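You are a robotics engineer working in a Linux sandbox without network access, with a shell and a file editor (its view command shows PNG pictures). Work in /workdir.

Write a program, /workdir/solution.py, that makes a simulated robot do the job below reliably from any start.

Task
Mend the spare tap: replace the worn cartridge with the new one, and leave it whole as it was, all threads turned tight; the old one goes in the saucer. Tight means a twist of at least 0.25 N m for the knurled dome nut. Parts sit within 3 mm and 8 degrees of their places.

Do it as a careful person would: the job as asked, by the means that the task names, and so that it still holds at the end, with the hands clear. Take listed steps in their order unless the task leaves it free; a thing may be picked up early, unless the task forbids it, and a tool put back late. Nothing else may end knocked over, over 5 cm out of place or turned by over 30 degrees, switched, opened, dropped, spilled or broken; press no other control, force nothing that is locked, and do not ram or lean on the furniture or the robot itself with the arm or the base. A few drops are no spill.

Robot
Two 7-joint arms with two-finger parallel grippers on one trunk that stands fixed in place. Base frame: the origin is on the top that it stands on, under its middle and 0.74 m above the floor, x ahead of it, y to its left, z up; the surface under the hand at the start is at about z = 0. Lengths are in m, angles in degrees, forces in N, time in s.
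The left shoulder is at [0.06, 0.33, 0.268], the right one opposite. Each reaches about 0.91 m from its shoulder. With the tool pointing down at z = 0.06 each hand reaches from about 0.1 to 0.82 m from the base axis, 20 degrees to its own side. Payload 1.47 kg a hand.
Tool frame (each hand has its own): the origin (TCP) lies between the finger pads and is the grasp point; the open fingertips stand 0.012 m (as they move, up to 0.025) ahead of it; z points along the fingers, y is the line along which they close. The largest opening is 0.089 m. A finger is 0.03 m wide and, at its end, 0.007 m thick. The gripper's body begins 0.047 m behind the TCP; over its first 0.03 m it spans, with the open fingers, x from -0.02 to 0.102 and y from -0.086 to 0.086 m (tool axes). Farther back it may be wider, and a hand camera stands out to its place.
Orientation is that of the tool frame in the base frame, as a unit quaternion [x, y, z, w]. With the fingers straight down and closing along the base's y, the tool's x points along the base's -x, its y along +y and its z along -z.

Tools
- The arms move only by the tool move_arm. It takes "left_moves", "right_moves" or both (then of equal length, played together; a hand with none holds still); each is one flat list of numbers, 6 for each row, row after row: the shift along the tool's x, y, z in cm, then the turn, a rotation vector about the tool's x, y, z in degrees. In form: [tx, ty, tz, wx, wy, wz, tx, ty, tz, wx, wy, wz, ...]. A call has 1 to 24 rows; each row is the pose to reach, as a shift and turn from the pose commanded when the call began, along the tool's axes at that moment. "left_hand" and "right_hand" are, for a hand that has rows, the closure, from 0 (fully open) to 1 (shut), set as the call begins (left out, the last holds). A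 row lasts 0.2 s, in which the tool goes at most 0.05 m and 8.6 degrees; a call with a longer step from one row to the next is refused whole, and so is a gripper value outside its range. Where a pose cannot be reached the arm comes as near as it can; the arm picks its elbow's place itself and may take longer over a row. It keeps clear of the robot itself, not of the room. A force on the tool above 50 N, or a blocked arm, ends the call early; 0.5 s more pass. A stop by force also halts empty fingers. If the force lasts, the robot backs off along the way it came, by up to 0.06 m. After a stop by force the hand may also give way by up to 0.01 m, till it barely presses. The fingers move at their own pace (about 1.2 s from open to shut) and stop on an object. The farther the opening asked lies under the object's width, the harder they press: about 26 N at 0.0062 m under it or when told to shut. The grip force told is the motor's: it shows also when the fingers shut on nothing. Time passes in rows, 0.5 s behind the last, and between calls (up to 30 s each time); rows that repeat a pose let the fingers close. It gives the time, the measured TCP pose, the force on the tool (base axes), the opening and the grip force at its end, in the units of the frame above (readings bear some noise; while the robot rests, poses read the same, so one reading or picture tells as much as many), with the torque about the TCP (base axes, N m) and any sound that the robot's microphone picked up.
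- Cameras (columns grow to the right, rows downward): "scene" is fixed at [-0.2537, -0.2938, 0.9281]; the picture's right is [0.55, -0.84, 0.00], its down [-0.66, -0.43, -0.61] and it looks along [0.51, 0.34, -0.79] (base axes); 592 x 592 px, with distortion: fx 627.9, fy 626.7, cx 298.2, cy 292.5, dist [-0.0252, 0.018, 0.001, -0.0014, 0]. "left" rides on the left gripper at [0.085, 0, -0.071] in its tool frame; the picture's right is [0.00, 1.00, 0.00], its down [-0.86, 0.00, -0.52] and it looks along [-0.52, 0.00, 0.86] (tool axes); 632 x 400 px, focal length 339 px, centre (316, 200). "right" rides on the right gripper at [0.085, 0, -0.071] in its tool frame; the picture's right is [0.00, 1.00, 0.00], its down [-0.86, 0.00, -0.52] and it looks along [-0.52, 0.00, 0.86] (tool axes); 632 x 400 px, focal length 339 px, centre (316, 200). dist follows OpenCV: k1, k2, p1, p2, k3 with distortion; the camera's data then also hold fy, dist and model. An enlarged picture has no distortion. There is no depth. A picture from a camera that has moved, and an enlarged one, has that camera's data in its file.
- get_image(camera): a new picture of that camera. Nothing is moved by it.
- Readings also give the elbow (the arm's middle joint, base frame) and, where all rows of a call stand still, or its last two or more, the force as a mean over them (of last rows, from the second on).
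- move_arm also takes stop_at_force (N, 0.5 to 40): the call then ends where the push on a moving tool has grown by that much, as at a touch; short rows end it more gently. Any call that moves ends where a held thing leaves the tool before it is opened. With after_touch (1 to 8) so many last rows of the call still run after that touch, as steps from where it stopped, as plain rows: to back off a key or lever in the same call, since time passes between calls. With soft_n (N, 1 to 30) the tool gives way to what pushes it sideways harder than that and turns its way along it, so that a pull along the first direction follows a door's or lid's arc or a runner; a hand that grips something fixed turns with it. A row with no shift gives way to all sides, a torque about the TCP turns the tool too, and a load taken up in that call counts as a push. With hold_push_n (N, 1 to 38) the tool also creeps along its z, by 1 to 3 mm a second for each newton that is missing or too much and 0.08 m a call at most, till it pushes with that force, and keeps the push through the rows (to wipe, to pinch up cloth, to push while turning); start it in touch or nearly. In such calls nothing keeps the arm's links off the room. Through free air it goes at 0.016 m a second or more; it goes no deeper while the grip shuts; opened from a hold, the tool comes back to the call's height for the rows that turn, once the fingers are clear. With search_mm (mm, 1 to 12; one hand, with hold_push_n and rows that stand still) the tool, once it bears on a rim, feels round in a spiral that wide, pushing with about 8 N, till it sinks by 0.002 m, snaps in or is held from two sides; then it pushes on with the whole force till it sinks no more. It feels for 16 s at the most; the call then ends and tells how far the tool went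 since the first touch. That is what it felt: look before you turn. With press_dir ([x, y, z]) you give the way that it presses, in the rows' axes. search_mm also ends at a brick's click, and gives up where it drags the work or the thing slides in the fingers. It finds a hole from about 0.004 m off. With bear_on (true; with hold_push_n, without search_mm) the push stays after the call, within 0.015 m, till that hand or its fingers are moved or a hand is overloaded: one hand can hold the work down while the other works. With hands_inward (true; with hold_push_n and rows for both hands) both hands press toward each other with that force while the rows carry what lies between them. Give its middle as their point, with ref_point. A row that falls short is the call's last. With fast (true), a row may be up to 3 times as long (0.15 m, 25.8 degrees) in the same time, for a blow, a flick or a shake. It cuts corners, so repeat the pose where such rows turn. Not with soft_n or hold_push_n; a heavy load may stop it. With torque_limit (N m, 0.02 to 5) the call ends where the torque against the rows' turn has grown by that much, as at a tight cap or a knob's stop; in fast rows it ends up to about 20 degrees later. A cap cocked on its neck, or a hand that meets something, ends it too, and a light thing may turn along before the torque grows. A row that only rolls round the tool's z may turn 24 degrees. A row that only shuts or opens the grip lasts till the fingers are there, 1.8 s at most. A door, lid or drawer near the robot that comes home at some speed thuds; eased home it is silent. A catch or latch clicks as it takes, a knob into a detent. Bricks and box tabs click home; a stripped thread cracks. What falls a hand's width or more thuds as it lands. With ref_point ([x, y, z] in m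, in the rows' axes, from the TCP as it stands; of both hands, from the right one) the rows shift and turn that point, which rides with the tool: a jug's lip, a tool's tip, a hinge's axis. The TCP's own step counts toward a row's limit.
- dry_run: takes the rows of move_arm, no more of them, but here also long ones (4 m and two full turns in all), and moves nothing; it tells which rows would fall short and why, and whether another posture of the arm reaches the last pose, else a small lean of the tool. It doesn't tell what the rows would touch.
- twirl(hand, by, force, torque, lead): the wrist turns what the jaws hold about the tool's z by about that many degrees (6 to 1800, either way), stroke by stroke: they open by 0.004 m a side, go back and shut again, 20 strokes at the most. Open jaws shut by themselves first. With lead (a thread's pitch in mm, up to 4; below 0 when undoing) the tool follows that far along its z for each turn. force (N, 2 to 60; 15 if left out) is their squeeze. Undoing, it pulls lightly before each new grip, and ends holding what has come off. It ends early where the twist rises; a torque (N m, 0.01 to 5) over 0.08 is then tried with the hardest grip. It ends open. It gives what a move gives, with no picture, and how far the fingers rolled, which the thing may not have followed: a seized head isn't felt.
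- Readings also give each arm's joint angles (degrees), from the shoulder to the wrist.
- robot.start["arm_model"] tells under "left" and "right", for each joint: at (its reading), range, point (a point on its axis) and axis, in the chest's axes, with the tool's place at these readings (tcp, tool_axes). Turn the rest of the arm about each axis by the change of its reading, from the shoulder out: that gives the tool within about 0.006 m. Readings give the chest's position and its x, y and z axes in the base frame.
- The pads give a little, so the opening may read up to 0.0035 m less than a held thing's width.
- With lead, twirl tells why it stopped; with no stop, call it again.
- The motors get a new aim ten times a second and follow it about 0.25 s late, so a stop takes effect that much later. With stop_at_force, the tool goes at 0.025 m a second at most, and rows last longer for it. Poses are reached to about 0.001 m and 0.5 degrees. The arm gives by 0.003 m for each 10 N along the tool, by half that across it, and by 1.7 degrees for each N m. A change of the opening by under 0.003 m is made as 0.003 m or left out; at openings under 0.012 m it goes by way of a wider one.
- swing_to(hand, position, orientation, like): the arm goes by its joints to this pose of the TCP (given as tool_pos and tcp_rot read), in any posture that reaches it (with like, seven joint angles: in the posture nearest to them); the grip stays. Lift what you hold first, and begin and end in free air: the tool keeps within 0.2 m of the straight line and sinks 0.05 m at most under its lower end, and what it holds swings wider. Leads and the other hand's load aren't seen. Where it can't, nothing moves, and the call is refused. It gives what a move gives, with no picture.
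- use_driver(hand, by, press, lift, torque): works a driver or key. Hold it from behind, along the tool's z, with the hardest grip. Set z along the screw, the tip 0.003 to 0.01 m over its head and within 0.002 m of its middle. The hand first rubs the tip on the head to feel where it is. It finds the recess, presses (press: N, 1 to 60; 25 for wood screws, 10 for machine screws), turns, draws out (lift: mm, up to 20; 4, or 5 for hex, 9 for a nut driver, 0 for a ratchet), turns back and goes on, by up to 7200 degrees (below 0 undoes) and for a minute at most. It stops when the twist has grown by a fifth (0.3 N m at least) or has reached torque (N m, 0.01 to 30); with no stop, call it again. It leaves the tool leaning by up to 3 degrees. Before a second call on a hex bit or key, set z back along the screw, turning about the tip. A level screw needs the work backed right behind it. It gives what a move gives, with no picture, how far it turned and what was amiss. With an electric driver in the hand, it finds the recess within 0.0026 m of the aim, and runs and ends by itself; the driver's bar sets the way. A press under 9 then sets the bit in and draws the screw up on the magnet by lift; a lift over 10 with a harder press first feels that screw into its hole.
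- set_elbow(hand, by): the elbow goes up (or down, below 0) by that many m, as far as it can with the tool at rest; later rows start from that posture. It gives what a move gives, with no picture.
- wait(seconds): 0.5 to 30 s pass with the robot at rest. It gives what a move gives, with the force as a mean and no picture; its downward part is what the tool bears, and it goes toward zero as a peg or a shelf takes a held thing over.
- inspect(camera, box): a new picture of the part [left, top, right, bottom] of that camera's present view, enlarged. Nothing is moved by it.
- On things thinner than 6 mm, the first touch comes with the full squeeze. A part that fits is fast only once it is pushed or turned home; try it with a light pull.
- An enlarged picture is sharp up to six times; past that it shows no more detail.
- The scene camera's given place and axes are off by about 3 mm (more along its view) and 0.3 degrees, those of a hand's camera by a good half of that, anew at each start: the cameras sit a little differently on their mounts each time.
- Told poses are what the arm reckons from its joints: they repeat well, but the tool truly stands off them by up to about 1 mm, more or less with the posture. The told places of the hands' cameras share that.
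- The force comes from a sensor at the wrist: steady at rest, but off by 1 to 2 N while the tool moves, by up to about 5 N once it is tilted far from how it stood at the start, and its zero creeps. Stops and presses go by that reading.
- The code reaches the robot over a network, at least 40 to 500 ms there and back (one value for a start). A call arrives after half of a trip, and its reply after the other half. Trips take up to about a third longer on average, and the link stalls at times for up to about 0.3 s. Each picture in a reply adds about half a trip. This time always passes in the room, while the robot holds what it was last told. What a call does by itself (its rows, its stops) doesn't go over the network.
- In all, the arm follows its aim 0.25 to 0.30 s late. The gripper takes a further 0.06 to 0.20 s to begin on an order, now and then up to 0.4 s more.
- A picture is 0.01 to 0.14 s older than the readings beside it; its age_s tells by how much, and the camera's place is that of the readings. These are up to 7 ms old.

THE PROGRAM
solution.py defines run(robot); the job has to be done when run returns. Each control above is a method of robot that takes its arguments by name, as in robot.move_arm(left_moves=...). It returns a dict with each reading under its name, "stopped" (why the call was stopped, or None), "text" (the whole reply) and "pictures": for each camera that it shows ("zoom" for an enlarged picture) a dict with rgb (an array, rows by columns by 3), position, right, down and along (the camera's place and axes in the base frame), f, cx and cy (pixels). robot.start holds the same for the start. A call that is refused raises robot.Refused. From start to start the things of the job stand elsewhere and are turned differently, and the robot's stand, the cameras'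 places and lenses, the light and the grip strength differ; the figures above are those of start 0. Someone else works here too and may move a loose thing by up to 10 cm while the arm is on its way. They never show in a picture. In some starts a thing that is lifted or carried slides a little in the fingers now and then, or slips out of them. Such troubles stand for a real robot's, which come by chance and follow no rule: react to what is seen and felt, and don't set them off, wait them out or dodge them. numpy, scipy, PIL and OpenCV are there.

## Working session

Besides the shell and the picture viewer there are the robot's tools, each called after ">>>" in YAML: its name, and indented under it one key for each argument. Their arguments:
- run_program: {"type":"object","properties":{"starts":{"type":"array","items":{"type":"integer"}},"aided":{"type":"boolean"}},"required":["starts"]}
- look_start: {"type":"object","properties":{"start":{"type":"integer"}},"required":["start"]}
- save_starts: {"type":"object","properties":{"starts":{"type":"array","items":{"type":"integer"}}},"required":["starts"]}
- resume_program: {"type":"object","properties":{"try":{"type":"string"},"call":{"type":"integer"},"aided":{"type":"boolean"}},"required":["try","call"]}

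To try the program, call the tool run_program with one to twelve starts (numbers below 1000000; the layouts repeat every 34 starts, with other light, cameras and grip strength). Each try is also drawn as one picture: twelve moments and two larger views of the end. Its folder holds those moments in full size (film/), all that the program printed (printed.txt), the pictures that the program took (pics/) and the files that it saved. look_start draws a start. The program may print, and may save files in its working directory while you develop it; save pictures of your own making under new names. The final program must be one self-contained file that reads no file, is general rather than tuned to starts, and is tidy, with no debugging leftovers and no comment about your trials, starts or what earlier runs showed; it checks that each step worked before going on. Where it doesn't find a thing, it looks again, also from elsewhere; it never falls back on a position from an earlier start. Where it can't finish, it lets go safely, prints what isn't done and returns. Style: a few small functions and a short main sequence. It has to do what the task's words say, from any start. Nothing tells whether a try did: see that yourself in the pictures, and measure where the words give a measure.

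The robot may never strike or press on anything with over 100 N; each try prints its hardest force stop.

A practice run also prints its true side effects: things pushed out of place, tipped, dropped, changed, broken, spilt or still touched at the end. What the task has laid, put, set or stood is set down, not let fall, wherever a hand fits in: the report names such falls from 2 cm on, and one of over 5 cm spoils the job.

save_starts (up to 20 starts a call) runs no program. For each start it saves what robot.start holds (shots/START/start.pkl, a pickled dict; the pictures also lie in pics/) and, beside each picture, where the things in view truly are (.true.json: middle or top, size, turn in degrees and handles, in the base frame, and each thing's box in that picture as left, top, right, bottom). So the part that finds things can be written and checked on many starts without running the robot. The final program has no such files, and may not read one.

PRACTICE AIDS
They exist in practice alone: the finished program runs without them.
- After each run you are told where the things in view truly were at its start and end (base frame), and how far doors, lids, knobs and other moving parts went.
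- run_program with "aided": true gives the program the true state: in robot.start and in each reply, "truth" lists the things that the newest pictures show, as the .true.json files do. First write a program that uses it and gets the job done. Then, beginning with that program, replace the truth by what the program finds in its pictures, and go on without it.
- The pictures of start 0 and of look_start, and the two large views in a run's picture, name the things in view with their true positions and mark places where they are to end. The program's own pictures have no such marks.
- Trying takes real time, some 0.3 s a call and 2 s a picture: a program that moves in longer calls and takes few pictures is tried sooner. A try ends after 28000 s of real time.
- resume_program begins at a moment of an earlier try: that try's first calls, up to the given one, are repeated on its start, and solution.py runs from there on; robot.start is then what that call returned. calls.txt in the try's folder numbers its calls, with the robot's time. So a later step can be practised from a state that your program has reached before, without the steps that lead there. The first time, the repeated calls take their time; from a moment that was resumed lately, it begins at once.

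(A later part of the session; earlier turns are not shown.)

```bash
cd /workdir; cut -c1-250 runs/015_start102/log.txt | grep -v "every row is in reach" | sed 's/  */ /g' | head -190
```

```text
## survey:
1 1.9 move_arm r {'right_hand': 0.8314606741573034} p [ 0.3683 -0.1331 0.3781] yaw 180.0 F [0. 0. 0.2] Tz 0.0 o 0.0147 g 0.0 q [ 58 -23 -20 113 -8 88 -140] 
 route right 1 legs; room [[0.059, 0.059], [0.043, 0.041]] 0.1 s
2 3.5 swing_to r p [ 0.2365 -0.1799 0.4152] yaw -180.0 F [-0.1 -0.5 0.5] Tz -0.03 o 0.0147 g 0.0 q [ 58 -26 -24 109 10 119 -139] 
4 5.5 move_arm l {'left_hand': 0.8314606741573034} p [0.4155 0.2042 0.3793] yaw -180.0 F [-0.2 -0.1 0.1] Tz 0.0 o 0.0147 g 0.1 q [ 87 -33 -47 110 -24 94 -137] 
 route left 1 legs; room [[0.056, 0.059], [0.034, 0.043]] 0.2 s
5 7.5 swing_to l p [0.2363 0.1803 0.4148] yaw 179.7 F [ 0.6 1.5 -0.6] Tz 0.1 o 0.0147 g 0.1 q [ 36 -23 -8 109 13 121 -147] 
7 get_image left survey: 
8 get_image right survey: 
9 get_image scene survey: 
 measured tap left (array([0.1672, 0.0774]), np.float64(89.7)) true (array([0.17 , 0.08 , 0.144]), np.float64(90.0))
10 inspect left survey: 
 measured saucer left (array([ 0.187 , -0.2144]), np.float64(0.0)) true (array([ 0.19, -0.21, 0. ]), np.float64(0.0))
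11 inspect right survey: 
 measured new cartridge right (array([ 0.2394, -0.0634]), np.float64(6.0)) true (array([ 0.2365, -0.0642, 0. ]), np.float64(6.0))
 tap [0.1675 0.0775 0. ] 89.96 {'scene': array([0., 0., 0.]), 'left': array([0., 0., 0.]), 'right': array([0., 0., 0.])}
 route right 1 legs; room [[0.058, 0.062], [0.041, 0.052]] 0.2 s
12 13.3 swing_to r p [ 0.4001 -0.3694 0.4335] yaw 56.6 F [ 0.2 -0.3 0.3] Tz -0.01 o 0.0147 g 0.1 q [-43 -13 30 92 4 112 -69] 
13 16.2 swing_to r p [ 0.2798 -0.7099 0.4779] yaw -60.0 F [ 0.1 0.2 -0.3] Tz 0.0 o 0.0147 g 0.0 q [-130 0 70 75 0 105 0] 
## calibrate:
14 17.8 move_arm l {'left_hand': 0.2696629213483146} p [0.2365 0.1804 0.4149] yaw 179.7 F [ 1. 1.4 -0.6] Tz 0.1 o 0.0651 g 0.1 q [ 36 -23 -8 109 13 121 -147] 
 route left 1 legs; room [[0.059, 0.053], [0.106, 0.064]] 0.2 s
15 21.2 swing_to l p [0.1668 0.0773 0.2526] yaw -90.0 F [ 0.5 -0.1 0.1] Tz -0.01 o 0.0651 g 0.0 q [ 57 -41 8 148 6 74 -28] 
17 24.5 swing_to l p [0.1672 0.0777 0.2527] yaw 30.1 F [ 0.4 -0.6 -0.1] Tz -0.01 o 0.0651 g 0.0 q [ 54 -42 10 147 7 74 90] 
18 get_image left calibrate: 
19 inspect left calibrate: 
20 28.3 swing_to l p [0.1675 0.0776 0.2533] yaw -90.3 F [ 0.4 -0.6 -0.1] Tz 0.0 o 0.0651 g 0.1 q [ 56 -41 8 147 6 74 -29] 
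21 get_image left calibrate: 
22 inspect left calibrate: 
23 32.1 swing_to l p [0.1671 0.0776 0.2527] yaw 149.7 F [0.7 0. 0.1] Tz 0.0 o 0.0651 g 0.0 q [ 58 -41 7 148 5 74 -148] 
24 get_image left calibrate: 
25 inspect left calibrate: 
26 35.8 swing_to l p [0.1676 0.0778 0.2532] yaw -90.0 F [ 0.1 -0.2 0.2] Tz -0.01 o 0.0651 g 0.0 q [ 56 -41 9 147 6 74 -29] 
27 38.7 move_arm l {'stop_at_force': 8} p [0.1676 0.0777 0.1979] yaw -90.1 F [0.7 0.4 0.1] Tz 0.0 o 0.0651 g 0.1 q [ 56 -39 10 155 7 64 -30] 
28 get_image left calibrate: 
29 inspect left calibrate: 
30 40.5 move_arm l p [0.1676 0.0777 0.2529] yaw -90.1 F [ 0.7 -0.2 -0.3] Tz 0.0 o 0.0651 g 0.0 q [ 56 -42 9 148 6 74 -30] 
 tap [0.1703 0.0812 0.0006] 90.04 {'scene': array([0., 0., 0.]), 'left': array([1.9237, 1.4748, 6.5458]), 'right': array([0., 0., 0.])}
## take_off_handle:
## take_hold:handle
31 41.6 move_arm l {'left_hand': 0.3258426966292135} p [0.1676 0.0777 0.2527] yaw -90.1 F [ 0.8 -0.2 -0.2] Tz 0.0 o 0.0605 g 0.0 q [ 56 -41 9 148 6 74 -30] 
 route left 1 legs; room [[0.053, 0.053], [0.06, 0.062]] 0.2 s
32 42.7 swing_to l p [0.1702 0.0813 0.2538] yaw -90.1 F [ 0.5 -0.4 -0.4] Tz 0.0 o 0.0605 g 0.0 q [ 55 -42 8 148 6 74 -30] 
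34 44.0 move_arm l p [0.1699 0.0809 0.2186] yaw -90.1 F [ 0.9 -0.3 0.2] Tz 0.01 o 0.0605 g 0.2 q [ 56 -41 9 153 6 68 -30] 
35 46.7 move_arm l {'stop_at_force': 8} p [0.1702 0.081 0.1687] yaw -90.1 F [ 0.5 -0.3 -0.2] Tz 0.01 o 0.0605 g 0.0 q [ 56 -37 10 159 7 58 -30] 
36 48.7 move_arm l {'left_hand': 1.0} p [0.17 0.0811 0.1687] yaw -90.1 F [ 0.3 -0.4 0.1] Tz 0.0 o 0.0423 g 27.8 q [ 56 -38 10 159 7 58 -30] 
37 get_image left inhand take_hold handle 
 in hand handle true-believed (tool axes, mm) [1.2 0.3 0.6] yaw -0.0 tilt 0
## lift:
38 51.1 move_arm l {'stop_at_force': 20} p [0.1705 0.0811 0.1989] yaw -90.1 F [ 0.6 -0.3 -1.2] Tz -0.01 o 0.0423 g 27.9 q [ 55 -40 10 156 7 64 -30] heard: pop
39 52.4 move_arm l p [0.1697 0.0816 0.2534] yaw -90.1 F [ 0.4 -0.1 -1.1] Tz 0.0 o 0.0423 g 27.6 q [ 55 -42 9 148 6 74 -30] 
40 get_image left inhand lift handle 
 in hand handle true-believed (tool axes, mm) [ 1.7 -0. -0.7] yaw -0.0 tilt 0
## put_aside:
## carry_over:
 route left 1 legs; room [[0.053, 0.052], [0.057, 0.072]] 0.2 s
41 55.0 swing_to l p [-0.0007 -0.1802 0.1088] yaw -135.1 F [ 0.4 -0.1 -1.6] Tz 0.0 o 0.0423 g 28.1 q [ 80 18 18 116 -7 47 -33] 
43 get_image left inhand carry_over handle 
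 in hand handle true-believed (tool axes, mm) [ 1.9 -0. -0.3] yaw -0.0 tilt 0
44 59.1 move_arm l {'stop_at_force': 6} p [-0.0005 -0.1801 0.0319] yaw -135.1 F [ 0. 0.2 -1.3] Tz 0.0 o 0.0423 g 27.5 q [ 81 26 16 118 -12 37 -30] 
45 61.6 move_arm l {'stop_at_force': 3} p [-0.0007 -0.1798 0.0242] yaw -135.1 F [ 0.7 -0.1 0.2] Tz 0.0 o 0.0423 g 27.4 q [ 81 28 16 118 -13 36 -30] STOP stopped in row 8 (left hand): the force on the tool changed by as much as was asked; the c 
46 62.8 move_arm l {'left_hand': 0.3258426966292135} p [-0.0007 -0.1798 0.0241] yaw -135.1 F [ 0.5 -0.3 0.2] Tz 0.0 o 0.0598 g 0.0 q [ 81 28 16 118 -13 36 -29] 
47 64.5 move_arm l p [-0. -0.1796 0.1092] yaw -135.1 F [ 0.4 -0.1 0. ] Tz 0.0 o 0.0598 g 0.0 q [ 78 18 20 116 -8 47 -33] 
## take_off_nut:
## take_hold:nut
48 65.8 move_arm l {'left_hand': 0.2247191011235956} p [ 0.0002 -0.1795 0.1092] yaw -135.1 F [ 0.6 -0.2 -0.3] Tz -0.01 o 0.0693 g 0.1 q [ 78 18 20 116 -8 47 -33] 
 route left 1 legs; room [[0.04, 0.053], [0.066, 0.054]] 0.2 s
49 68.2 swing_to l p [0.1702 0.0819 0.2223] yaw -90.1 F [ 0.4 0.2 -0.1] Tz 0.0 o 0.0693 g 0.1 q [ 58 -41 7 153 5 68 -29] 
51 69.4 move_arm l p [0.1705 0.0815 0.1877] yaw -90.2 F [ 0.5 -0.2 -0.2] Tz 0.01 o 0.0693 g 0.0 q [ 58 -39 7 157 5 62 -29] 
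52 72.0 move_arm l {'stop_at_force': 8} p [0.1706 0.0812 0.1377] yaw -90.2 F [ 0.9 -0.2 0. ] Tz 0.0 o 0.0693 g 0.0 q [ 58 -34 8 163 6 51 -29] 
53 74.3 move_arm l {'left_hand': 1.0} p [0.1702 0.0814 0.1376] yaw -90.2 F [0.4 0.3 1. ] Tz 0.1 o 0.0508 g 27.3 q [ 58 -34 8 163 6 51 -29] 
54 get_image left inhand take_hold nut 
 in hand nut true-believed (tool axes, mm) [1.2 0.3 0.6] yaw 180.0 tilt 0
55 75.7 move_arm l {'left_hand': 0.2696629213483146} p [0.1702 0.0814 0.1375] yaw -90.2 F [ 0.7 -0.1 -0.2] Tz 0.01 o 0.0644 g 0.0 q [ 58 -34 8 163 6 51 -29] 
56 77.4 move_arm l p [0.1707 0.081 0.1382] yaw 165.1 F [ 0.4 -0.1 -0.4] Tz 0.0 o 0.0644 g 0.0 q [ 78 -34 -13 163 -9 51 -122] 
57 79.4 move_arm l {'left_hand': 1.0} p [0.17 0.0806 0.1381] yaw 164.9 F [-2.3 -5.3 0.3] Tz -0.15 o 0.0522 g 27.3 q [ 78 -34 -13 163 -9 51 -122] 
58 82.7 move_arm l p [0.17 0.0803 0.1395] yaw 105.1 F [-0.9 -2. 2.2] Tz -0.04 o 0.0522 g 27.5 q [ 20 -47 47 160 37 61 141] 
59 83.9 move_arm l {'left_hand': 0.2696629213483146} p [0.1711 0.0811 0.1391] yaw 105.1 F [ 0.5 -0.3 0. ] Tz 0.0 o 0.0651 g 0.1 q [ 20 -47 47 160 37 62 141] 
60 87.0 move_arm l p [0.1706 0.0811 0.1392] yaw -170.5 F [ 0.1 0.2 -0.2] Tz 0.0 o 0.0651 g 0.0 q [ 74 -34 -9 162 -6 51 -100] 
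61 89.0 move_arm l {'left_hand': 1.0} p [0.1705 0.0805 0.1402] yaw -170.0 F [ 3.4 -4. -0.4] Tz -0.03 o 0.0511 g 27.8 q [ 74 -34 -9 162 -6 51 -99] 
62 92.3 move_arm l p [0.1703 0.0798 0.1413] yaw 130.3 F [-0.8 -2.5 2.9] Tz 0.01 o 0.0511 g 27.1 q [ 15 -51 51 160 42 65 163] 
63 94.0 move_arm l {'left_hand': 0.2696629213483146} p [0.1703 0.0798 0.1412] yaw 130.6 F [0.7 0.2 0. ] Tz 0.0 o 0.0644 g 0.1 q [ 15 -51 51 160 42 65 163] 
64 97.3 move_arm l p [0.1698 0.0811 0.1407] yaw -165.2 F [ 0.4 0.2 -0.5] Tz 0.0 o 0.0644 g 0.0 q [ 72 -34 -6 162 -4 52 -96] 
65 99.3 move_arm l {'left_hand': 1.0} p [0.1702 0.0805 0.1412] yaw -164.9 F [ 0.1 -4.9 -0.3] Tz 0.01 o 0.0511 g 27.3 q [ 72 -34 -6 162 -4 52 -96] 
66 102.6 move_arm l p [0.1703 0.0803 0.1426] yaw 135.1 F [-0.5 -4.9 -0.2] Tz -0.05 o 0.0511 g 27.5 q [ 14 -52 51 159 42 66 167] 
67 103.7 move_arm l {'stop_at_force': 4} p [0.1702 0.0803 0.1426] yaw 135.1 F [ 0.7 -0.8 -0.3] Tz -0.01 o 0.0511 g 27.7 q [ 14 -52 51 159 42 66 167] STOP stopped in row 3 (left hand): the force on the tool changed by as much as was asked; the c 
68 104.6 move_arm l p [0.1703 0.0802 0.1426] yaw 135.1 F [-0.1 -3.9 -1.3] Tz 0.01 o 0.0511 g 27.0 q [ 14 -52 51 159 42 66 167] 
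69 106.3 move_arm l {'left_hand': 0.2696629213483146} p [0.1703 0.0802 0.1426] yaw 135.1 F [ 0.6 0.1 -0.1] Tz -0.01 o 0.0644 g 0.2 q [ 14 -52 51 159 42 66 167] 
70 109.5 move_arm l p [0.1706 0.0819 0.1426] yaw -165.2 F [ 0.6 -0.1 0.2] Tz 0.0 o 0.0644 g 0.0 q [ 72 -34 -6 162 -4 52 -96] 
71 111.6 move_arm l {'left_hand': 1.0} p [0.1708 0.0804 0.1432] yaw -164.9 F [ 0.3 -7.3 -0.2] Tz 0.0 o 0.0522 g 27.3 q [ 72 -34 -6 162 -4 52 -96] 
72 114.8 move_arm l p [0.1704 0.08 0.1448] yaw 134.8 F [ 1.7 -6.1 -0.2] Tz 0.0 o 0.0522 g 27.4 q [ 14 -52 51 159 42 67 167] 
73 116.2 move_arm l {'stop_at_force': 4} p [0.1705 0.0801 0.1463] yaw 134.9 F [ 0.6 -5.8 -2.8] Tz -0.01 o 0.0522 g 27.2 q [ 14 -52 51 159 42 67 166] STOP stopped in row 4 (left hand): the force on the tool changed by as much as was asked; the c 
74 117.0 move_arm l p [0.1707 0.0802 0.1461] yaw 134.8 F [-0.7 -6.6 1.4] Tz -0.02 o 0.0522 g 27.3 q [ 14 -52 51 159 42 67 166] 
75 119.1 move_arm l {'left_hand': 0.2696629213483146} p [0.1706 0.0801 0.1459] yaw 135.0 F [ 0.8 0.3 -0.2] Tz -0.01 o 0.0651 g 0.2 q [ 14 -52 51 159 42 67 166] 
76 122.4 move_arm l p [0.1701 0.0833 0.1459] yaw -164.9 F [ 0.9 -0.3 0.3] Tz -0.01 o 0.0651 g 0.1 q [ 72 -35 -6 162 -5 54 -95] 
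77 124.5 move_arm l {'left_hand': 1.0} p [0.1712 0.0813 0.1474] yaw -165.1 F [ 1.5 -4.2 1.7] Tz 0.0 o 0.0514 g 27.3 q [ 72 -35 -7 162 -4 53 -96] 
78 127.7 move_arm l p [0.1698 0.0811 0.1479] yaw 135.1 F [-1. -6. 0.] Tz 0.0 o 0.0511 g 26.1 q [ 13 -53 51 158 42 68 166] 
79 129.2 move_arm l {'stop_at_force': 4} p [0.1699 0.0815 0.1499] yaw 135.3 F [ 0.1 -4.5 -1.8] Tz 0.01 o 0.0511 g 25.7 q [ 13 -53 51 158 42 68 166] STOP stopped in row 4 (left hand): the force on the tool changed by as much as was asked; the c 
80 130.1 move_arm l p [0.17 0.081 0.1479] yaw 134.9 F [-1.6 -5.4 -0.5] Tz 0.0 o 0.0511 g 26.3 q [ 13 -53 51 158 42 68 166] 
81 131.8 move_arm l {'left_hand': 0.2696629213483146} p [0.17 0.081 0.1479] yaw 135.0 F [ 1. -0.2 -0.5] Tz 0.0 o 0.0644 g 0.0 q [ 13 -53 51 158 42 68 166] 
82 135.0 move_arm l p [0.1705 0.083 0.1479] yaw -165.3 F [ 0.5 0.1 -0.2] Tz 0.0 o 0.0644 g 0.1 q [ 72 -35 -7 162 -5 54 -96] 
83 137.1 move_arm l {'left_hand': 1.0} p [0.1709 0.0812 0.1495] yaw -165.2 F [ 1.1 -4.7 0.1] Tz 0.01 o 0.0514 g 27.3 q [ 72 -35 -7 162 -5 53 -96] 
84 140.4 move_arm l p [0.1704 0.0803 0.15 ] yaw 134.7 F [ 0.4 -6.6 -0.4] Tz -0.01 o 0.0514 g 26.9 q [ 13 -53 51 158 42 68 166] 
85 141.8 move_arm l {'stop_at_force': 4} p [0.1707 0.0807 0.1515] yaw 134.7 F [ 0.5 -3.4 -0.9] Tz 0.0 o 0.0514 g 27.8 q [ 14 -54 50 158 42 68 166] STOP stopped in row 4 (left hand): the force on the tool changed by as much as was asked; the c 
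86 142.6 move_arm l p [0.1703 0.0807 0.1504] yaw 135.1 F [ 1.6 -5.3 -0.3] Tz 0.0 o 0.0514 g 27.5 q [ 13 -53 51 158 42 68 166] 
87 144.3 move_arm l {'left_hand': 0.2696629213483146} p [0.1703 0.0807 0.1503] yaw 135.1 F [ 0.4 0. -0.1] Tz 0.0 o 0.0651 g 0.1 q [ 13 -53 51 158 42 68 166] 
88 147.6 move_arm l p [0.1697 0.0836 0.1499] yaw -164.9 F [ 0.6 0.2 -0.1] Tz -0.01 o 0.0651 g 0.1 q [ 72 -36 -6 162 -5 54 -95] 
89 149.6 move_arm l {'left_hand': 1.0} p [0.1708 0.0811 0.1517] yaw -165.1 F [ 1.3 -4.2 -0.2] Tz -0.01 o 0.0522 g 28.2 q [ 72 -35 -7 161 -4 54 -96] 
90 153.1 move_arm l p [0.1705 0.0803 0.1524] yaw 135.0 F [ 0.7 -6.9 -0.1] Tz 0.01 o 0.0522 g 27.5 q [ 13 -54 51 158 42 69 166] 
91 154.5 move_arm l {'stop_at_force': 4} p [0.1697 0.0817 0.154 ] yaw 135.1 F [ 0.8 -4.6 -1.7] Tz 0.02 o 0.0522 g 27.7 q [ 13 -54 50 158 42 70 166] STOP stopped in row 4 (left hand): the force on the tool changed by as much as was asked; the c 
92 155.3 move_arm l p [0.1701 0.0811 0.1534] yaw 135.0 F [-2.7 -3.8 2.4] Tz -0.01 o 0.0522 g 27.8 q [ 13 -54 50 158 42 69 166] 
93 157.0 move_arm l {'left_hand': 0.2696629213483146} p [0.17 0.0811 0.1533] yaw 135.0 F [0.4 0.2 0.3] Tz 0.0 o 0.0651 g 0.0 q [ 13 -53 50 158 42 69 166] 
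94 160.3 move_arm l p [0.1706 0.0833 0.1536] yaw -165.2 F [ 0.5 0. -0.2] Tz 0.0 o 0.0651 g 0.0 q [ 72 -36 -7 161 -5 55 -95] 
95 162.3 move_arm l {'left_hand': 1.0} p [0.1711 0.0812 0.1553] yaw -164.9 F [ 3.2 -2. 2.4] Tz 0.0 o 0.0511 g 27.4 q [ 72 -36 -7 161 -5 55 -95] 
96 165.6 move_arm l p [0.1707 0.0803 0.1558] yaw 135.4 F [ 0.6 -6.6 0.6] Tz -0.01 o 0.0511 g 27.5 q [ 13 -54 50 158 42 70 166] 
97 167.1 move_arm l {'stop_at_force': 4} p [0.1705 0.0811 0.1578] yaw 135.5 F [-1.7 -1.8 1.6] Tz -0.02 o 0.0511 g 27.6 q [ 12 -54 50 157 41 70 166] STOP stopped in row 4 (left hand): the force on the tool changed by as much as was asked; the c 
98 168.0 move_arm l p [0.1706 0.0809 0.1574] yaw 135.0 F [-1.9 -2.4 6.1] Tz 0.01 o 0.0511 g 27.4 q [ 13 -54 50 158 41 70 166] 
99 169.7 move_arm l {'left_hand': 0.2696629213483146} p [0.1706 0.0809 0.1574] yaw 135.2 F [ 0.9 -0.1 -0.2] Tz -0.01 o 0.0648 g 0.1 q [ 13 -54 50 158 41 70 166] 
100 173.0 move_arm l p [0.1706 0.0823 0.157 ] yaw -165.3 F [ 1. -0.2 0.1] Tz 0.0 o 0.0648 g 0.0 q [ 73 -36 -7 161 -5 55 -95] 
101 175.0 move_arm l {'left_hand': 1.0} p [0.171 0.0813 0.1584] yaw -165.2 F [-0.3 -2.8 0.4] Tz 0.0 o 0.0522 g 26.8 q [ 73 -36 -7 161 -5 55 -95] 
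102 178.3 move_arm l p [0.1704 0.0804 0.1598] yaw 135.1 F [-0.9 -4.7 3.4] Tz -0.01 o 0.0514 g 26.9 q [ 12 -55 50 157 42 71 166] 
103 180.2 move_arm l {'stop_at_force': 4} p [0.1707 0.0824 0.166 ] yaw 134.7 F [ 1.1 0.2 -0.9] Tz 0.0 o 0.0511 g 26.0 q [ 13 -56 49 157 41 72 165] 
## lift:
104 182.4 move_arm l {'stop_at_force': 20} p [0.1712 0.084 0.1957] yaw 134.7 F [ 0.7 0. -0.9] Tz -0.01 o 0.0511 g 26.3 q [ 12 -57 45 154 37 77 166] 
105 183.7 move_arm l p [0.1707 0.084 0.2509] yaw 134.7 F [ 0.7 0. -0.6] Tz 0.0 o 0.0511 g 26.3 q [ 8 -60 41 146 34 87 164] 
106 get_image left inhand lift nut 
 in hand nut true-believed (tool axes, mm) [-0.3 -0.2 19.9] yaw -39.7 tilt 5
## put_aside:
## carry_over:
 route FAILED left [ 8. -60. 41. 146. 34. 87. 164.] [ 65. 70. -35. 32. -147. -83. 3.] [[0.044, 0.038], [0.039, 0.048]] 2.7 s
 route FAILED left [ 8. -60. 41. 146. 34. 87. 164.] [ 68. 71. -46. 34. -137. -85. 89.] [[0.044, 0.037], [0.039, 0.049]] 3.0 s
 route FAILED left [ 8. -60. 41. 146. 34. 87. 164.] [ 63. 69. -22. 31. -159. -83. 96.] [[0.044, 0.038], [0.039, 0.032]] 3.1 s
 route FAILED left [ 8. -60. 41. 146. 34. 87. 164.] [ 70. 73. -58. 36. -126. -87. 131.] [[0.044, 0.036], [0.039, 0.046]] 2.9 s
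 route left 2 legs; room [[0.044, 0.046], [0.039, 0.018]] 0.3 s
107 197.8 swing_to l p [ 0.3783 -0.1819 0.4063] yaw 119.7 F [ 1.2 -0.2 -3. ] Tz -0.14 o 0.0511 g 26.5 q [-35 -37 72 111 75 51 128] 
108 199.4 swing_to l p [ 0.3607 -0.1495 0.1075] yaw 90.2 F [ 0.6 -0.6 -1.1] Tz 0.0 o 0.0508 g 24.9 q [-67 -57 105 99 58 73 114] 
110 get_image left inhand carry_over nut 
 in hand nut true-believed (tool axes, mm) [-0.6 -0.6 21.5] yaw -42.2 tilt 5
111 203.3 move_arm l {'stop_at_force': 6} p [ 0.3606 -0.1506 0.0436] yaw 90.2 F [0.4 0.3 0.2] Tz 0.0 o 0.0508 g 25.4 q [-69 -62 110 100 64 67 112] STOP stopped in row 4 (left hand): the force on the tool changed by as much as was asked; the c 
112 204.7 move_arm l p [ 0.3583 -0.1498 0.1084] yaw 90.2 F [ 0.6 -0.1 -1.1] Tz 0.0 o 0.0508 g 25.4 q [-66 -57 104 99 58 73 114] 
## carry_over:
 route FAILED left [-66. -57. 104. 99. 58. 73. 114.] [-51. -30. 17. 165. 12. 44. 135.] [[0.045, 0.057], [0.018, 0.071]] 1.6 s
 route FAILED left [-66. -57. 104. 99. 58. 73. 114.] [-36. -29. -0. 165. -0. 44. 99.] [[0.045, 0.058], [0.018, 0.071]] 1.9 s
 route FAILED left [-66. -57. 104. 99. 58. 73. 114.] [-38. -29. 2. 165. 2. 44. 53.] [[0.045, 0.058], [0.018, 0.071]] 1.8 s
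 route FAILED left [-66. -57. 104. 99. 58. 73. 114.] [-67. -34. 34. 165. 25. 47. -10.] [[0.045, 0.056], [0.018, 0.071]] 2.1 s
 route FAILED left [-66. -57. 104. 99. 58. 73. 114.] [-45. -29. 10. 165. 7. 44. 4.] [[0.045, 0.057], [0.018, 0.071]] 1.9 s
 route left 3 legs; room [[0.045, 0.056], [0.018, 0.071]] 0.7 s
113 216.1 swing_to l p [ 0.2733 -0.1872 0.1687] yaw 80.5 F [ 0.3 0. -1.4] Tz -0.01 o 0.0508 g 25.3 q [-54 -53 98 99 56 78 114] 
114 217.8 swing_to l p [0.4704 0.0061 0.5245] yaw 77.7 F [-0.4 0. -1.4] Tz -0.01 o 0.0508 g 24.3 q [-39 -44 56 103 27 55 94] 
115 220.3 swing_to l p [0.4604 0.4082 0.4073] yaw 97.7 F [ 0.1 -0.2 -0.6] Tz 0.01 o 0.0508 g 24.2 q [-22 -38 11 134 1 52 83] 
116 222.2 swing_to l p [0.2801 0.4886 0.1086] yaw 89.8 F [ 0.9 0.2 -0.8] Tz 0.0 o 0.0508 g 24.1 q [ -6 -34 -33 165 -25 47 72] 
118 get_image left inhand carry_over nut 
 in hand nut true-believed (tool axes, mm) [-4.7 0.8 22.6] yaw -44.8 tilt 5
119 226.2 move_arm l {'stop_at_force': 6} p [0.2803 0.4892 0.0434] yaw 89.8 F [ 0.5 -0.1 -0.9] Tz 0.0 o 0.0508 g 25.0 q [ -4 -18 -38 168 -24 28 70] STOP stopped in row 4 (left hand): the force on the tool changed by as much as was asked; the c 
120 228.5 move_arm l p [0.2797 0.4908 0.1075] yaw 90.3 F [ 0.8 0.1 -1. ] Tz 0.0 o 0.0508 g 25.3 q [ -7 -33 -32 164 -23 47 72] 
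## carry_over:
 route left 1 legs; room [[0.056, 0.056], [0.07, 0.039]] 0.1 s
121 229.9 swing_to l p [0.2502 0.5297 0.1078] yaw 90.4 F [ 1. 0.1 -0.7] Tz 0.0 o 0.0508 g 24.9 q [-13 -33 -37 164 -27 48 64] 
123 get_image left inhand carry_over nut 
 in hand nut true-believed (tool axes, mm) [-5.6 0.8 19.8] yaw -45.4 tilt 3
124 233.8 move_arm l {'stop_at_force': 6} p [0.2501 0.5302 0.0419] yaw 89.8 F [ 0.6 0.3 -0.7] Tz -0.01 o 0.0508 g 25.5 q [ -8 -17 -45 167 -27 28 62] STOP stopped in row 4 (left hand): the force on the tool changed by as much as was asked; the c 
125 235.2 move_arm l p [0.2497 0.53 0.1082] yaw 89.8 F [ 1.3 0.4 -1.1] Tz -0.02 o 0.0508 g 25.1 q [-13 -34 -37 164 -27 48 64] 
## carry_over:
 route left 1 legs; room [[0.056, 0.06], [0.039, 0.058]] 0.1 s
126 237.6 swing_to l p [0.32 0.5203 0.1077] yaw 90.0 F [ 0.9 0.3 -0.9] Tz -0.01 o 0.0508 g 25.0 q [-21 -18 -16 156 -8 41 60] 
128 get_image left inhand carry_over nut 
 in hand nut true-believed (tool axes, mm) [-5.4 1. 18.7] yaw -45.0 tilt 2
129 241.6 move_arm l {'stop_at_force': 6} p [0.3195 0.5206 0.0412] yaw 90.0 F [1.2 0.2 0.6] Tz -0.01 o 0.0508 g 25.1 q [-19 -5 -18 159 -3 25 56] STOP stopped in row 4 (left hand): the force on the tool changed by as much as was asked; the c 
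130 243.8 move_arm l p [0.3214 0.5198 0.1076] yaw 90.0 F [ 1. 0.1 -1. ] Tz 0.0 o 0.0508 g 25.3 q [-21 -18 -16 156 -7 41 60] 
## carry_over:
 route left 1 legs; room [[0.06, 0.062], [0.058, 0.038]] 0.1 s
131 245.2 swing_to l p [0.3701 0.5405 0.1072] yaw 90.0 F [ 0.8 0.2 -0.8] Tz 0.0 o 0.0508 g 25.6 q [-24 -7 -10 146 -2 40 57] 
133 get_image left inhand carry_over nut 
 in hand nut true-believed (tool axes, mm) [-5.4 1. 18.2] yaw -45.0 tilt 2
134 249.2 move_arm l {'stop_at_force': 6} p [0.3703 0.5403 0.0414] yaw 90.0 F [ 0.4 -0.2 0.6] Tz -0.01 o 0.0508 g 24.9 q [-24 4 -10 149 2 28 55] STOP stopped in row 4 (left hand): the force on the tool changed by as much as was asked; the c 
135 250.6 move_arm l p [0.3692 0.5396 0.1077] yaw 90.0 F [ 0.7 0.3 -0.8] Tz 0.0 o 0.0508 g 24.8 q [-24 -7 -11 146 -2 40 57] 
## carry_over:
 route left 2 legs; room [[0.062, 0.061], [0.038, 0.038]] 0.1 s
136 251.9 swing_to l p [0.35 0.5096 0.0802] yaw 83.8 F [ 0.6 0.3 -0.9] Tz 0.0 o 0.0508 g 25.5 q [-22 -8 -10 153 -2 36 54] 
137 253.8 swing_to l p [0.2899 0.5607 0.1076] yaw 45.1 F [ 0.8 0.4 -1.2] Tz 0.0 o 0.0508 g 25.1 q [-35 -16 -11 156 -5 41 3] 
139 get_image left inhand carry_over nut 
 in hand nut true-believed (tool axes, mm) [-4.6 0.5 18.6] yaw -45.1 tilt 2
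140 257.7 move_arm l {'stop_at_force': 6} p [0.2897 0.5603 0.0413] yaw 45.1 F [ 0.1 -0.1 0.8] Tz -0.01 o 0.0508 g 25.3 q [-33 -4 -12 158 -2 26 1] STOP stopped in row 4 (left hand): the force on the tool changed by as much as was asked; the c 
141 259.2 move_arm l p [0.2899 0.5594 0.1079] yaw 45.1 F [ 0.6 0.4 -1.5] Tz 0.0 o 0.0508 g 25.3 q [-34 -17 -11 156 -5 41 4] 
## trouble there is no free spot for the nut
## trouble there is no free spot for the nut
Traceback (most recent call last):
 File "solution.py", line 1003, in run
 _run(robot)
 ~~~~^^^^^^^
```

```bash
cd /workdir && cat mk.sh && wc -l dev/*.py && cat dev/head.py dev/kin.py dev/parts.py
```

```text
#!/bin/sh
cd /workdir/dev && cat head.py kin.py parts.py arm.py see.py bench.py "$@" > ../solution.py && python3 -m py_compile ../solution.py
   89 dev/aid.py
  170 dev/arm.py
   43 dev/base.py
   91 dev/bench.py
   20 dev/data.py
   10 dev/e0.py
   24 dev/e1.py
   36 dev/fake.py
   60 dev/head.py
  329 dev/job.py
   98 dev/kin.py
  101 dev/kin_old.py
   11 dev/lay.py
   12 dev/meas.py
   32 dev/ov.py
   50 dev/parts.py
  121 dev/see.py
   33 dev/t_kin.py
   29 dev/t_see.py
   18 dev/tri.py
   47 dev/x1.py
 1424 total
from dataclasses import dataclass

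import cv2
import numpy as np
from numpy.linalg import inv, norm
from scipy import ndimage
from scipy.optimize import least_squares
from scipy.sparse.csgraph import dijkstra
from scipy.spatial.distance import cdist
from scipy.spatial.transform import Rotation as Rot

WIDE = 0.089  # the gripper's largest opening
RISE = 0.085  # how far above a grip the hand hovers
TALL = 0.28  # the height assumed for whatever else stands on the bench
PARKED = np.radians([-150, 0, 90, 75, 0, 105, 0])
RANDOM = np.random.default_rng(0)


class Trouble(Exception):
    """A step did not work out."""


class Blocked(Trouble):
    """An arm has no way to where it should go."""


# ---------------------------------------------------------------- geometry

def frame(position=(0, 0, 0), axes=np.eye(3)):
    pose = np.eye(4)
    pose[:3, :3], pose[:3, 3] = axes, position
    return pose


def turn(axis, degrees):
    return frame(axes=Rot.from_euler(axis, degrees, degrees=True).as_matrix())


def up(height):
    return frame((0, 0, height))


def standing(x, y, z, yaw):
    return frame((x, y, z)) @ turn("z", yaw)


def yaw_of(pose):
    return np.degrees(np.arctan2(pose[1, 0], pose[0, 0]))


def apply(pose, points):
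    return np.asarray(points) @ pose[:3, :3].T + pose[:3, 3]


def step_between(start, end):
    """Shift (m) and rotation vector (degrees) from one pose to the other, in the first one's axes."""
    step = inv(start) @ end
    return step[:3, 3], Rot.from_matrix(step[:3, :3]).as_rotvec(degrees=True)


def beads(radius, *points):
    """Balls (x, y, z, r) that fill a tube through the points."""
    out = []
    for a, b in zip(points, points[1:] or points):
        a, b = np.array(a, float), np.array(b, float)
        out += list(np.linspace(a, b, 1 + int(np.ceil(norm(b - a) / (0.9 * radius)))))
    return np.c_[np.array(out), np.full(len(out), radius)]


def carried(pose, balls):
    return np.c_[apply(pose, balls[:, :3]), balls[:, 3]]


def gaps(centres, radii, balls):
    """Least gap between each set of balls (n, k, 3) and the other balls."""
    between = cdist(centres.reshape(-1, 3), balls[:, :3]) - balls[:, 3]
    return (between.min(1).reshape(centres.shape[:2]) - radii).min(1)


def hand_balls(opening):
    """The gripper and its camera in the tool frame."""
    tip, y = 0.025 - 0.013 * (opening / WIDE) ** 2, opening / 2
    balls = [beads(0.038, (0, -0.02, -0.087), (0, 0.02, -0.087)), beads(0.044, (0, 0, -0.13)),
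             beads(0.02, (-0.04, 0, -0.11)), beads(0.022, (0.083, 0, -0.071), (0.05, 0, -0.11))]
    for s in (-1, 1):
        balls += [beads(0.02, (0, s * (y + 0.022), -0.052)), beads(0.015, (0, s * (y + 0.008), tip - 0.035)),
                  beads(0.007, (-0.009, s * (y + 0.003), tip - 0.007), (0.009, s * (y + 0.003), tip - 0.007))]
    return np.vstack(balls)


DOWN = turn("x", 180)
MAST = np.vstack([beads(0.02, (0, 0, 0.11), (-0.17, 0, 0.74)), beads(0.07, (-0.13, 0, 0.82)),
                  beads(0.048, (0, 0, 0), (0, 0, 0.06)),
                  beads(0.012, (-0.1, 0.013, 0.1), (0.068, 0.013, 0.1), (0.068, -0.013, 0.1), (-0.1, -0.013, 0.1))])


class Chain:
    """One arm's kinematics and outline, for many postures at once."""

    def __init__(self, model, chest):
        self.at = np.radians(model["at"])
        self.low, self.high = np.radians(model["range"]).T
        self.point, self.axis = np.array(model["point"]) + chest, np.array(model["axis"])
        self.axis /= norm(self.axis, axis=1, keepdims=True)
        self.tool = frame(np.array(model["tcp"]) + chest, Rot.from_matrix(np.array(model["tool_axes"]).T).as_matrix())
        shoulder, top, elbow, wrist = self.point[1:5]
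        side = self.axis[[1, 3, 5]] * self.axis[0, 2]
        upper = (top - shoulder) / norm(top - shoulder)
        fore = self.axis[4] * np.sign(self.axis[4] @ (wrist - elbow))
        housing, neck, root = shoulder + 0.085 * side[0], shoulder + 0.11 * upper, wrist - 0.255 * fore
        links = [beads(0.048, shoulder, housing), beads(0.046, housing + 0.05 * upper, housing + 0.11 * upper, neck),
                 beads(0.046, neck, top - 0.08 * upper, elbow, elbow - 0.085 * side[1]),
                 beads(0.043, elbow - 0.085 * side[1], root - 0.07 * side[1], root),
                 beads(0.04, root, wrist - 0.12 * fore, wrist - 0.06 * side[2], wrist),
                 beads(0.04, wrist, *apply(self.tool, [(0, 0, -0.247), (0, 0, -0.17)]))]
        self.balls = np.vstack(links)
        self.link = np.repeat(range(6), [len(balls) for balls in links])
        self.column = beads(0.052, shoulder * (1, 1, 0), shoulder - (0, 0, 0.05))

    def frames(self, q):
        """How each link has moved, (n, 7, 4, 4)."""
        step = np.tile(np.eye(4), (len(q), 7, 1, 1))
        turns = Rot.from_rotvec(((q - self.at)[..., None] * self.axis).reshape(-1, 3))
        step[..., :3, :3] = turns.as_matrix().reshape(-1, 7, 3, 3)
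        step[..., :3, 3] = self.point - np.einsum("nkij,kj->nki", step[..., :3, :3], self.point)
        for k in range(1, 7):
            step[:, k] = step[:, k - 1] @ step[:, k]
        return step

    def poses(self, q):
        return self.frames(q)[:, 6] @ self.tool

    def solve(self, goals, q, steps=30):
        """Postures near the seeds q for the goal poses, and which of them got there."""
        for _ in range(steps):
            f = self.frames(q)
            now = f[:, 6] @ self.tool
            spin = Rot.from_matrix(goals[..., :3, :3] @ now[:, :3, :3].transpose(0, 2, 1)).as_rotvec()
            error = np.c_[goals[..., :3, 3] - now[:, :3, 3], 0.2 * spin]
            axes = np.einsum("nkij,kj->nki", f[..., :3, :3], self.axis)
            points = np.einsum("nkij,kj->nki", f[..., :3, :3], self.point) + f[..., :3, 3]
            jac = np.concatenate([np.cross(axes, now[:, None, :3, 3] - points), 0.2 * axes], 2)
            dq = (jac @ np.linalg.solve(jac.transpose(0, 2, 1) @ jac + 2e-4 * np.eye(6), error[..., None]))[..., 0]
            q = np.clip(q + dq / np.maximum(1, abs(dq).max(1, keepdims=True) / 0.5), self.low, self.high)
        return q, norm(error, axis=1) < 0.001

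    def slack(self, q):
        """Degrees left to the nearest joint limit."""
        return np.degrees(np.minimum(q - self.low, self.high - q).min(-1))

    def outline(self, q, hand):
        """Centres (n, k, 3), radii and link numbers of the balls of the arm and of `hand`."""
        balls = np.vstack([self.balls, carried(self.tool, hand)])
        link = np.r_[self.link, np.full(len(hand), 6)]
        f = self.frames(q)[:, link]
        return np.einsum("nkij,kj->nki", f[..., :3, :3], balls[:, :3]) + f[..., :3, 3], balls[:, 3], link


# ---------------------------------------------------------------- the parts
# A part's frame lies under its axis; x points along the lever, the spout or the lug.

@dataclass
class Part:
    balls: np.ndarray  # its bulk
    colour: str = None
    shape: np.ndarray = None  # points whose hull is the piece of that colour
    seat: np.ndarray = None  # its place in the tap's frame
    width: float = 0  # between the jaws
    grips: list = ()  # poses of the tool on it


def rings(*sizes):
    """Points on circles (radius, height) round the z axis."""
    angles = np.linspace(0, 2 * np.pi, 48, endpoint=False)
    return np.array([(radius * np.cos(a), radius * np.sin(a), z) for radius, z in sizes for a in angles])


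def grip_at(height, yaw, lean=0):
    """The tool's pose on a part, leaning about the middle of the pads' ends."""
    return up(height - 0.015) @ turn("z", yaw) @ DOWN @ turn("y", lean) @ up(-0.017 if lean else -0.015)


DOTS = np.array([(0, 0.0034, 0.027), (0, -0.0034, 0.027)])  # the handle's red and blue dot
PITCH = 0.0015  # of the nut's thread
LUG = (0.0195, 0.021)  # radius and height of its middle
CARTRIDGE = Part(
    np.vstack([beads(0.019, (0, 0, 0.015), (0, 0, 0.03)), beads(0.008, (0, 0, 0.057))]),
    "blue", rings((0.0175, 0), (0.0175, 0.04), (0.012, 0.046)),
    standing(0, 0, 0.097, 90), 0.010, [grip_at(0.073, yaw, lean) for lean in (0, 25, -25) for yaw in (0, 90, -90, 180)])
PARTS = {
    "tap": Part(
        np.vstack([beads(0.026, (0, 0, 0.05), (0, 0, 0.105)), beads(0.014, (0.04, 0, 0.078), (0.175, 0, 0.125)),
                   beads(0.026, (-0.05, 0.02, 0.022), (0.05, 0.02, 0.022), (0.05, -0.02, 0.022), (-0.05, -0.02, 0.022)),
                   beads(0.018, (-0.05, -0.125, 0.012), (0, -0.04, 0.012), (0.05, -0.125, 0.012))]),
        "teal", np.array([(s * x, y, z) for x, z in ((0.093, 0), (0.07, 0.045)) for s in (-1, 1) for y in (-0.044, 0.044)])),
    "saucer": Part(
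        beads(0.018, *rings((0.048, 0.008))[[*range(0, 48, 6), 0]]), "red", rings((0.055, 0), (0.064, 0.023))),
    "handle": Part(
        np.vstack([beads(0.022, (0, 0, 0.012)), beads(0.011, (0.025, 0, 0.025), (0.085, 0, 0.036))]),
        seat=up(0.144), width=0.042, grips=[grip_at(0.024, yaw) for yaw in (0, 180)]),
    "nut": Part(
        beads(0.026, (0, 0, 0.012)), "dark", rings((0.0255, 0), (0.0255, 0.018), (0.023, 0.025), (0.018, 0.029)),
        up(0.114), 0.051, [grip_at(0.023, yaw) for yaw in range(0, 360, 45)]),
    "worn cartridge": CARTRIDGE,
    "new cartridge": CARTRIDGE,
}
```

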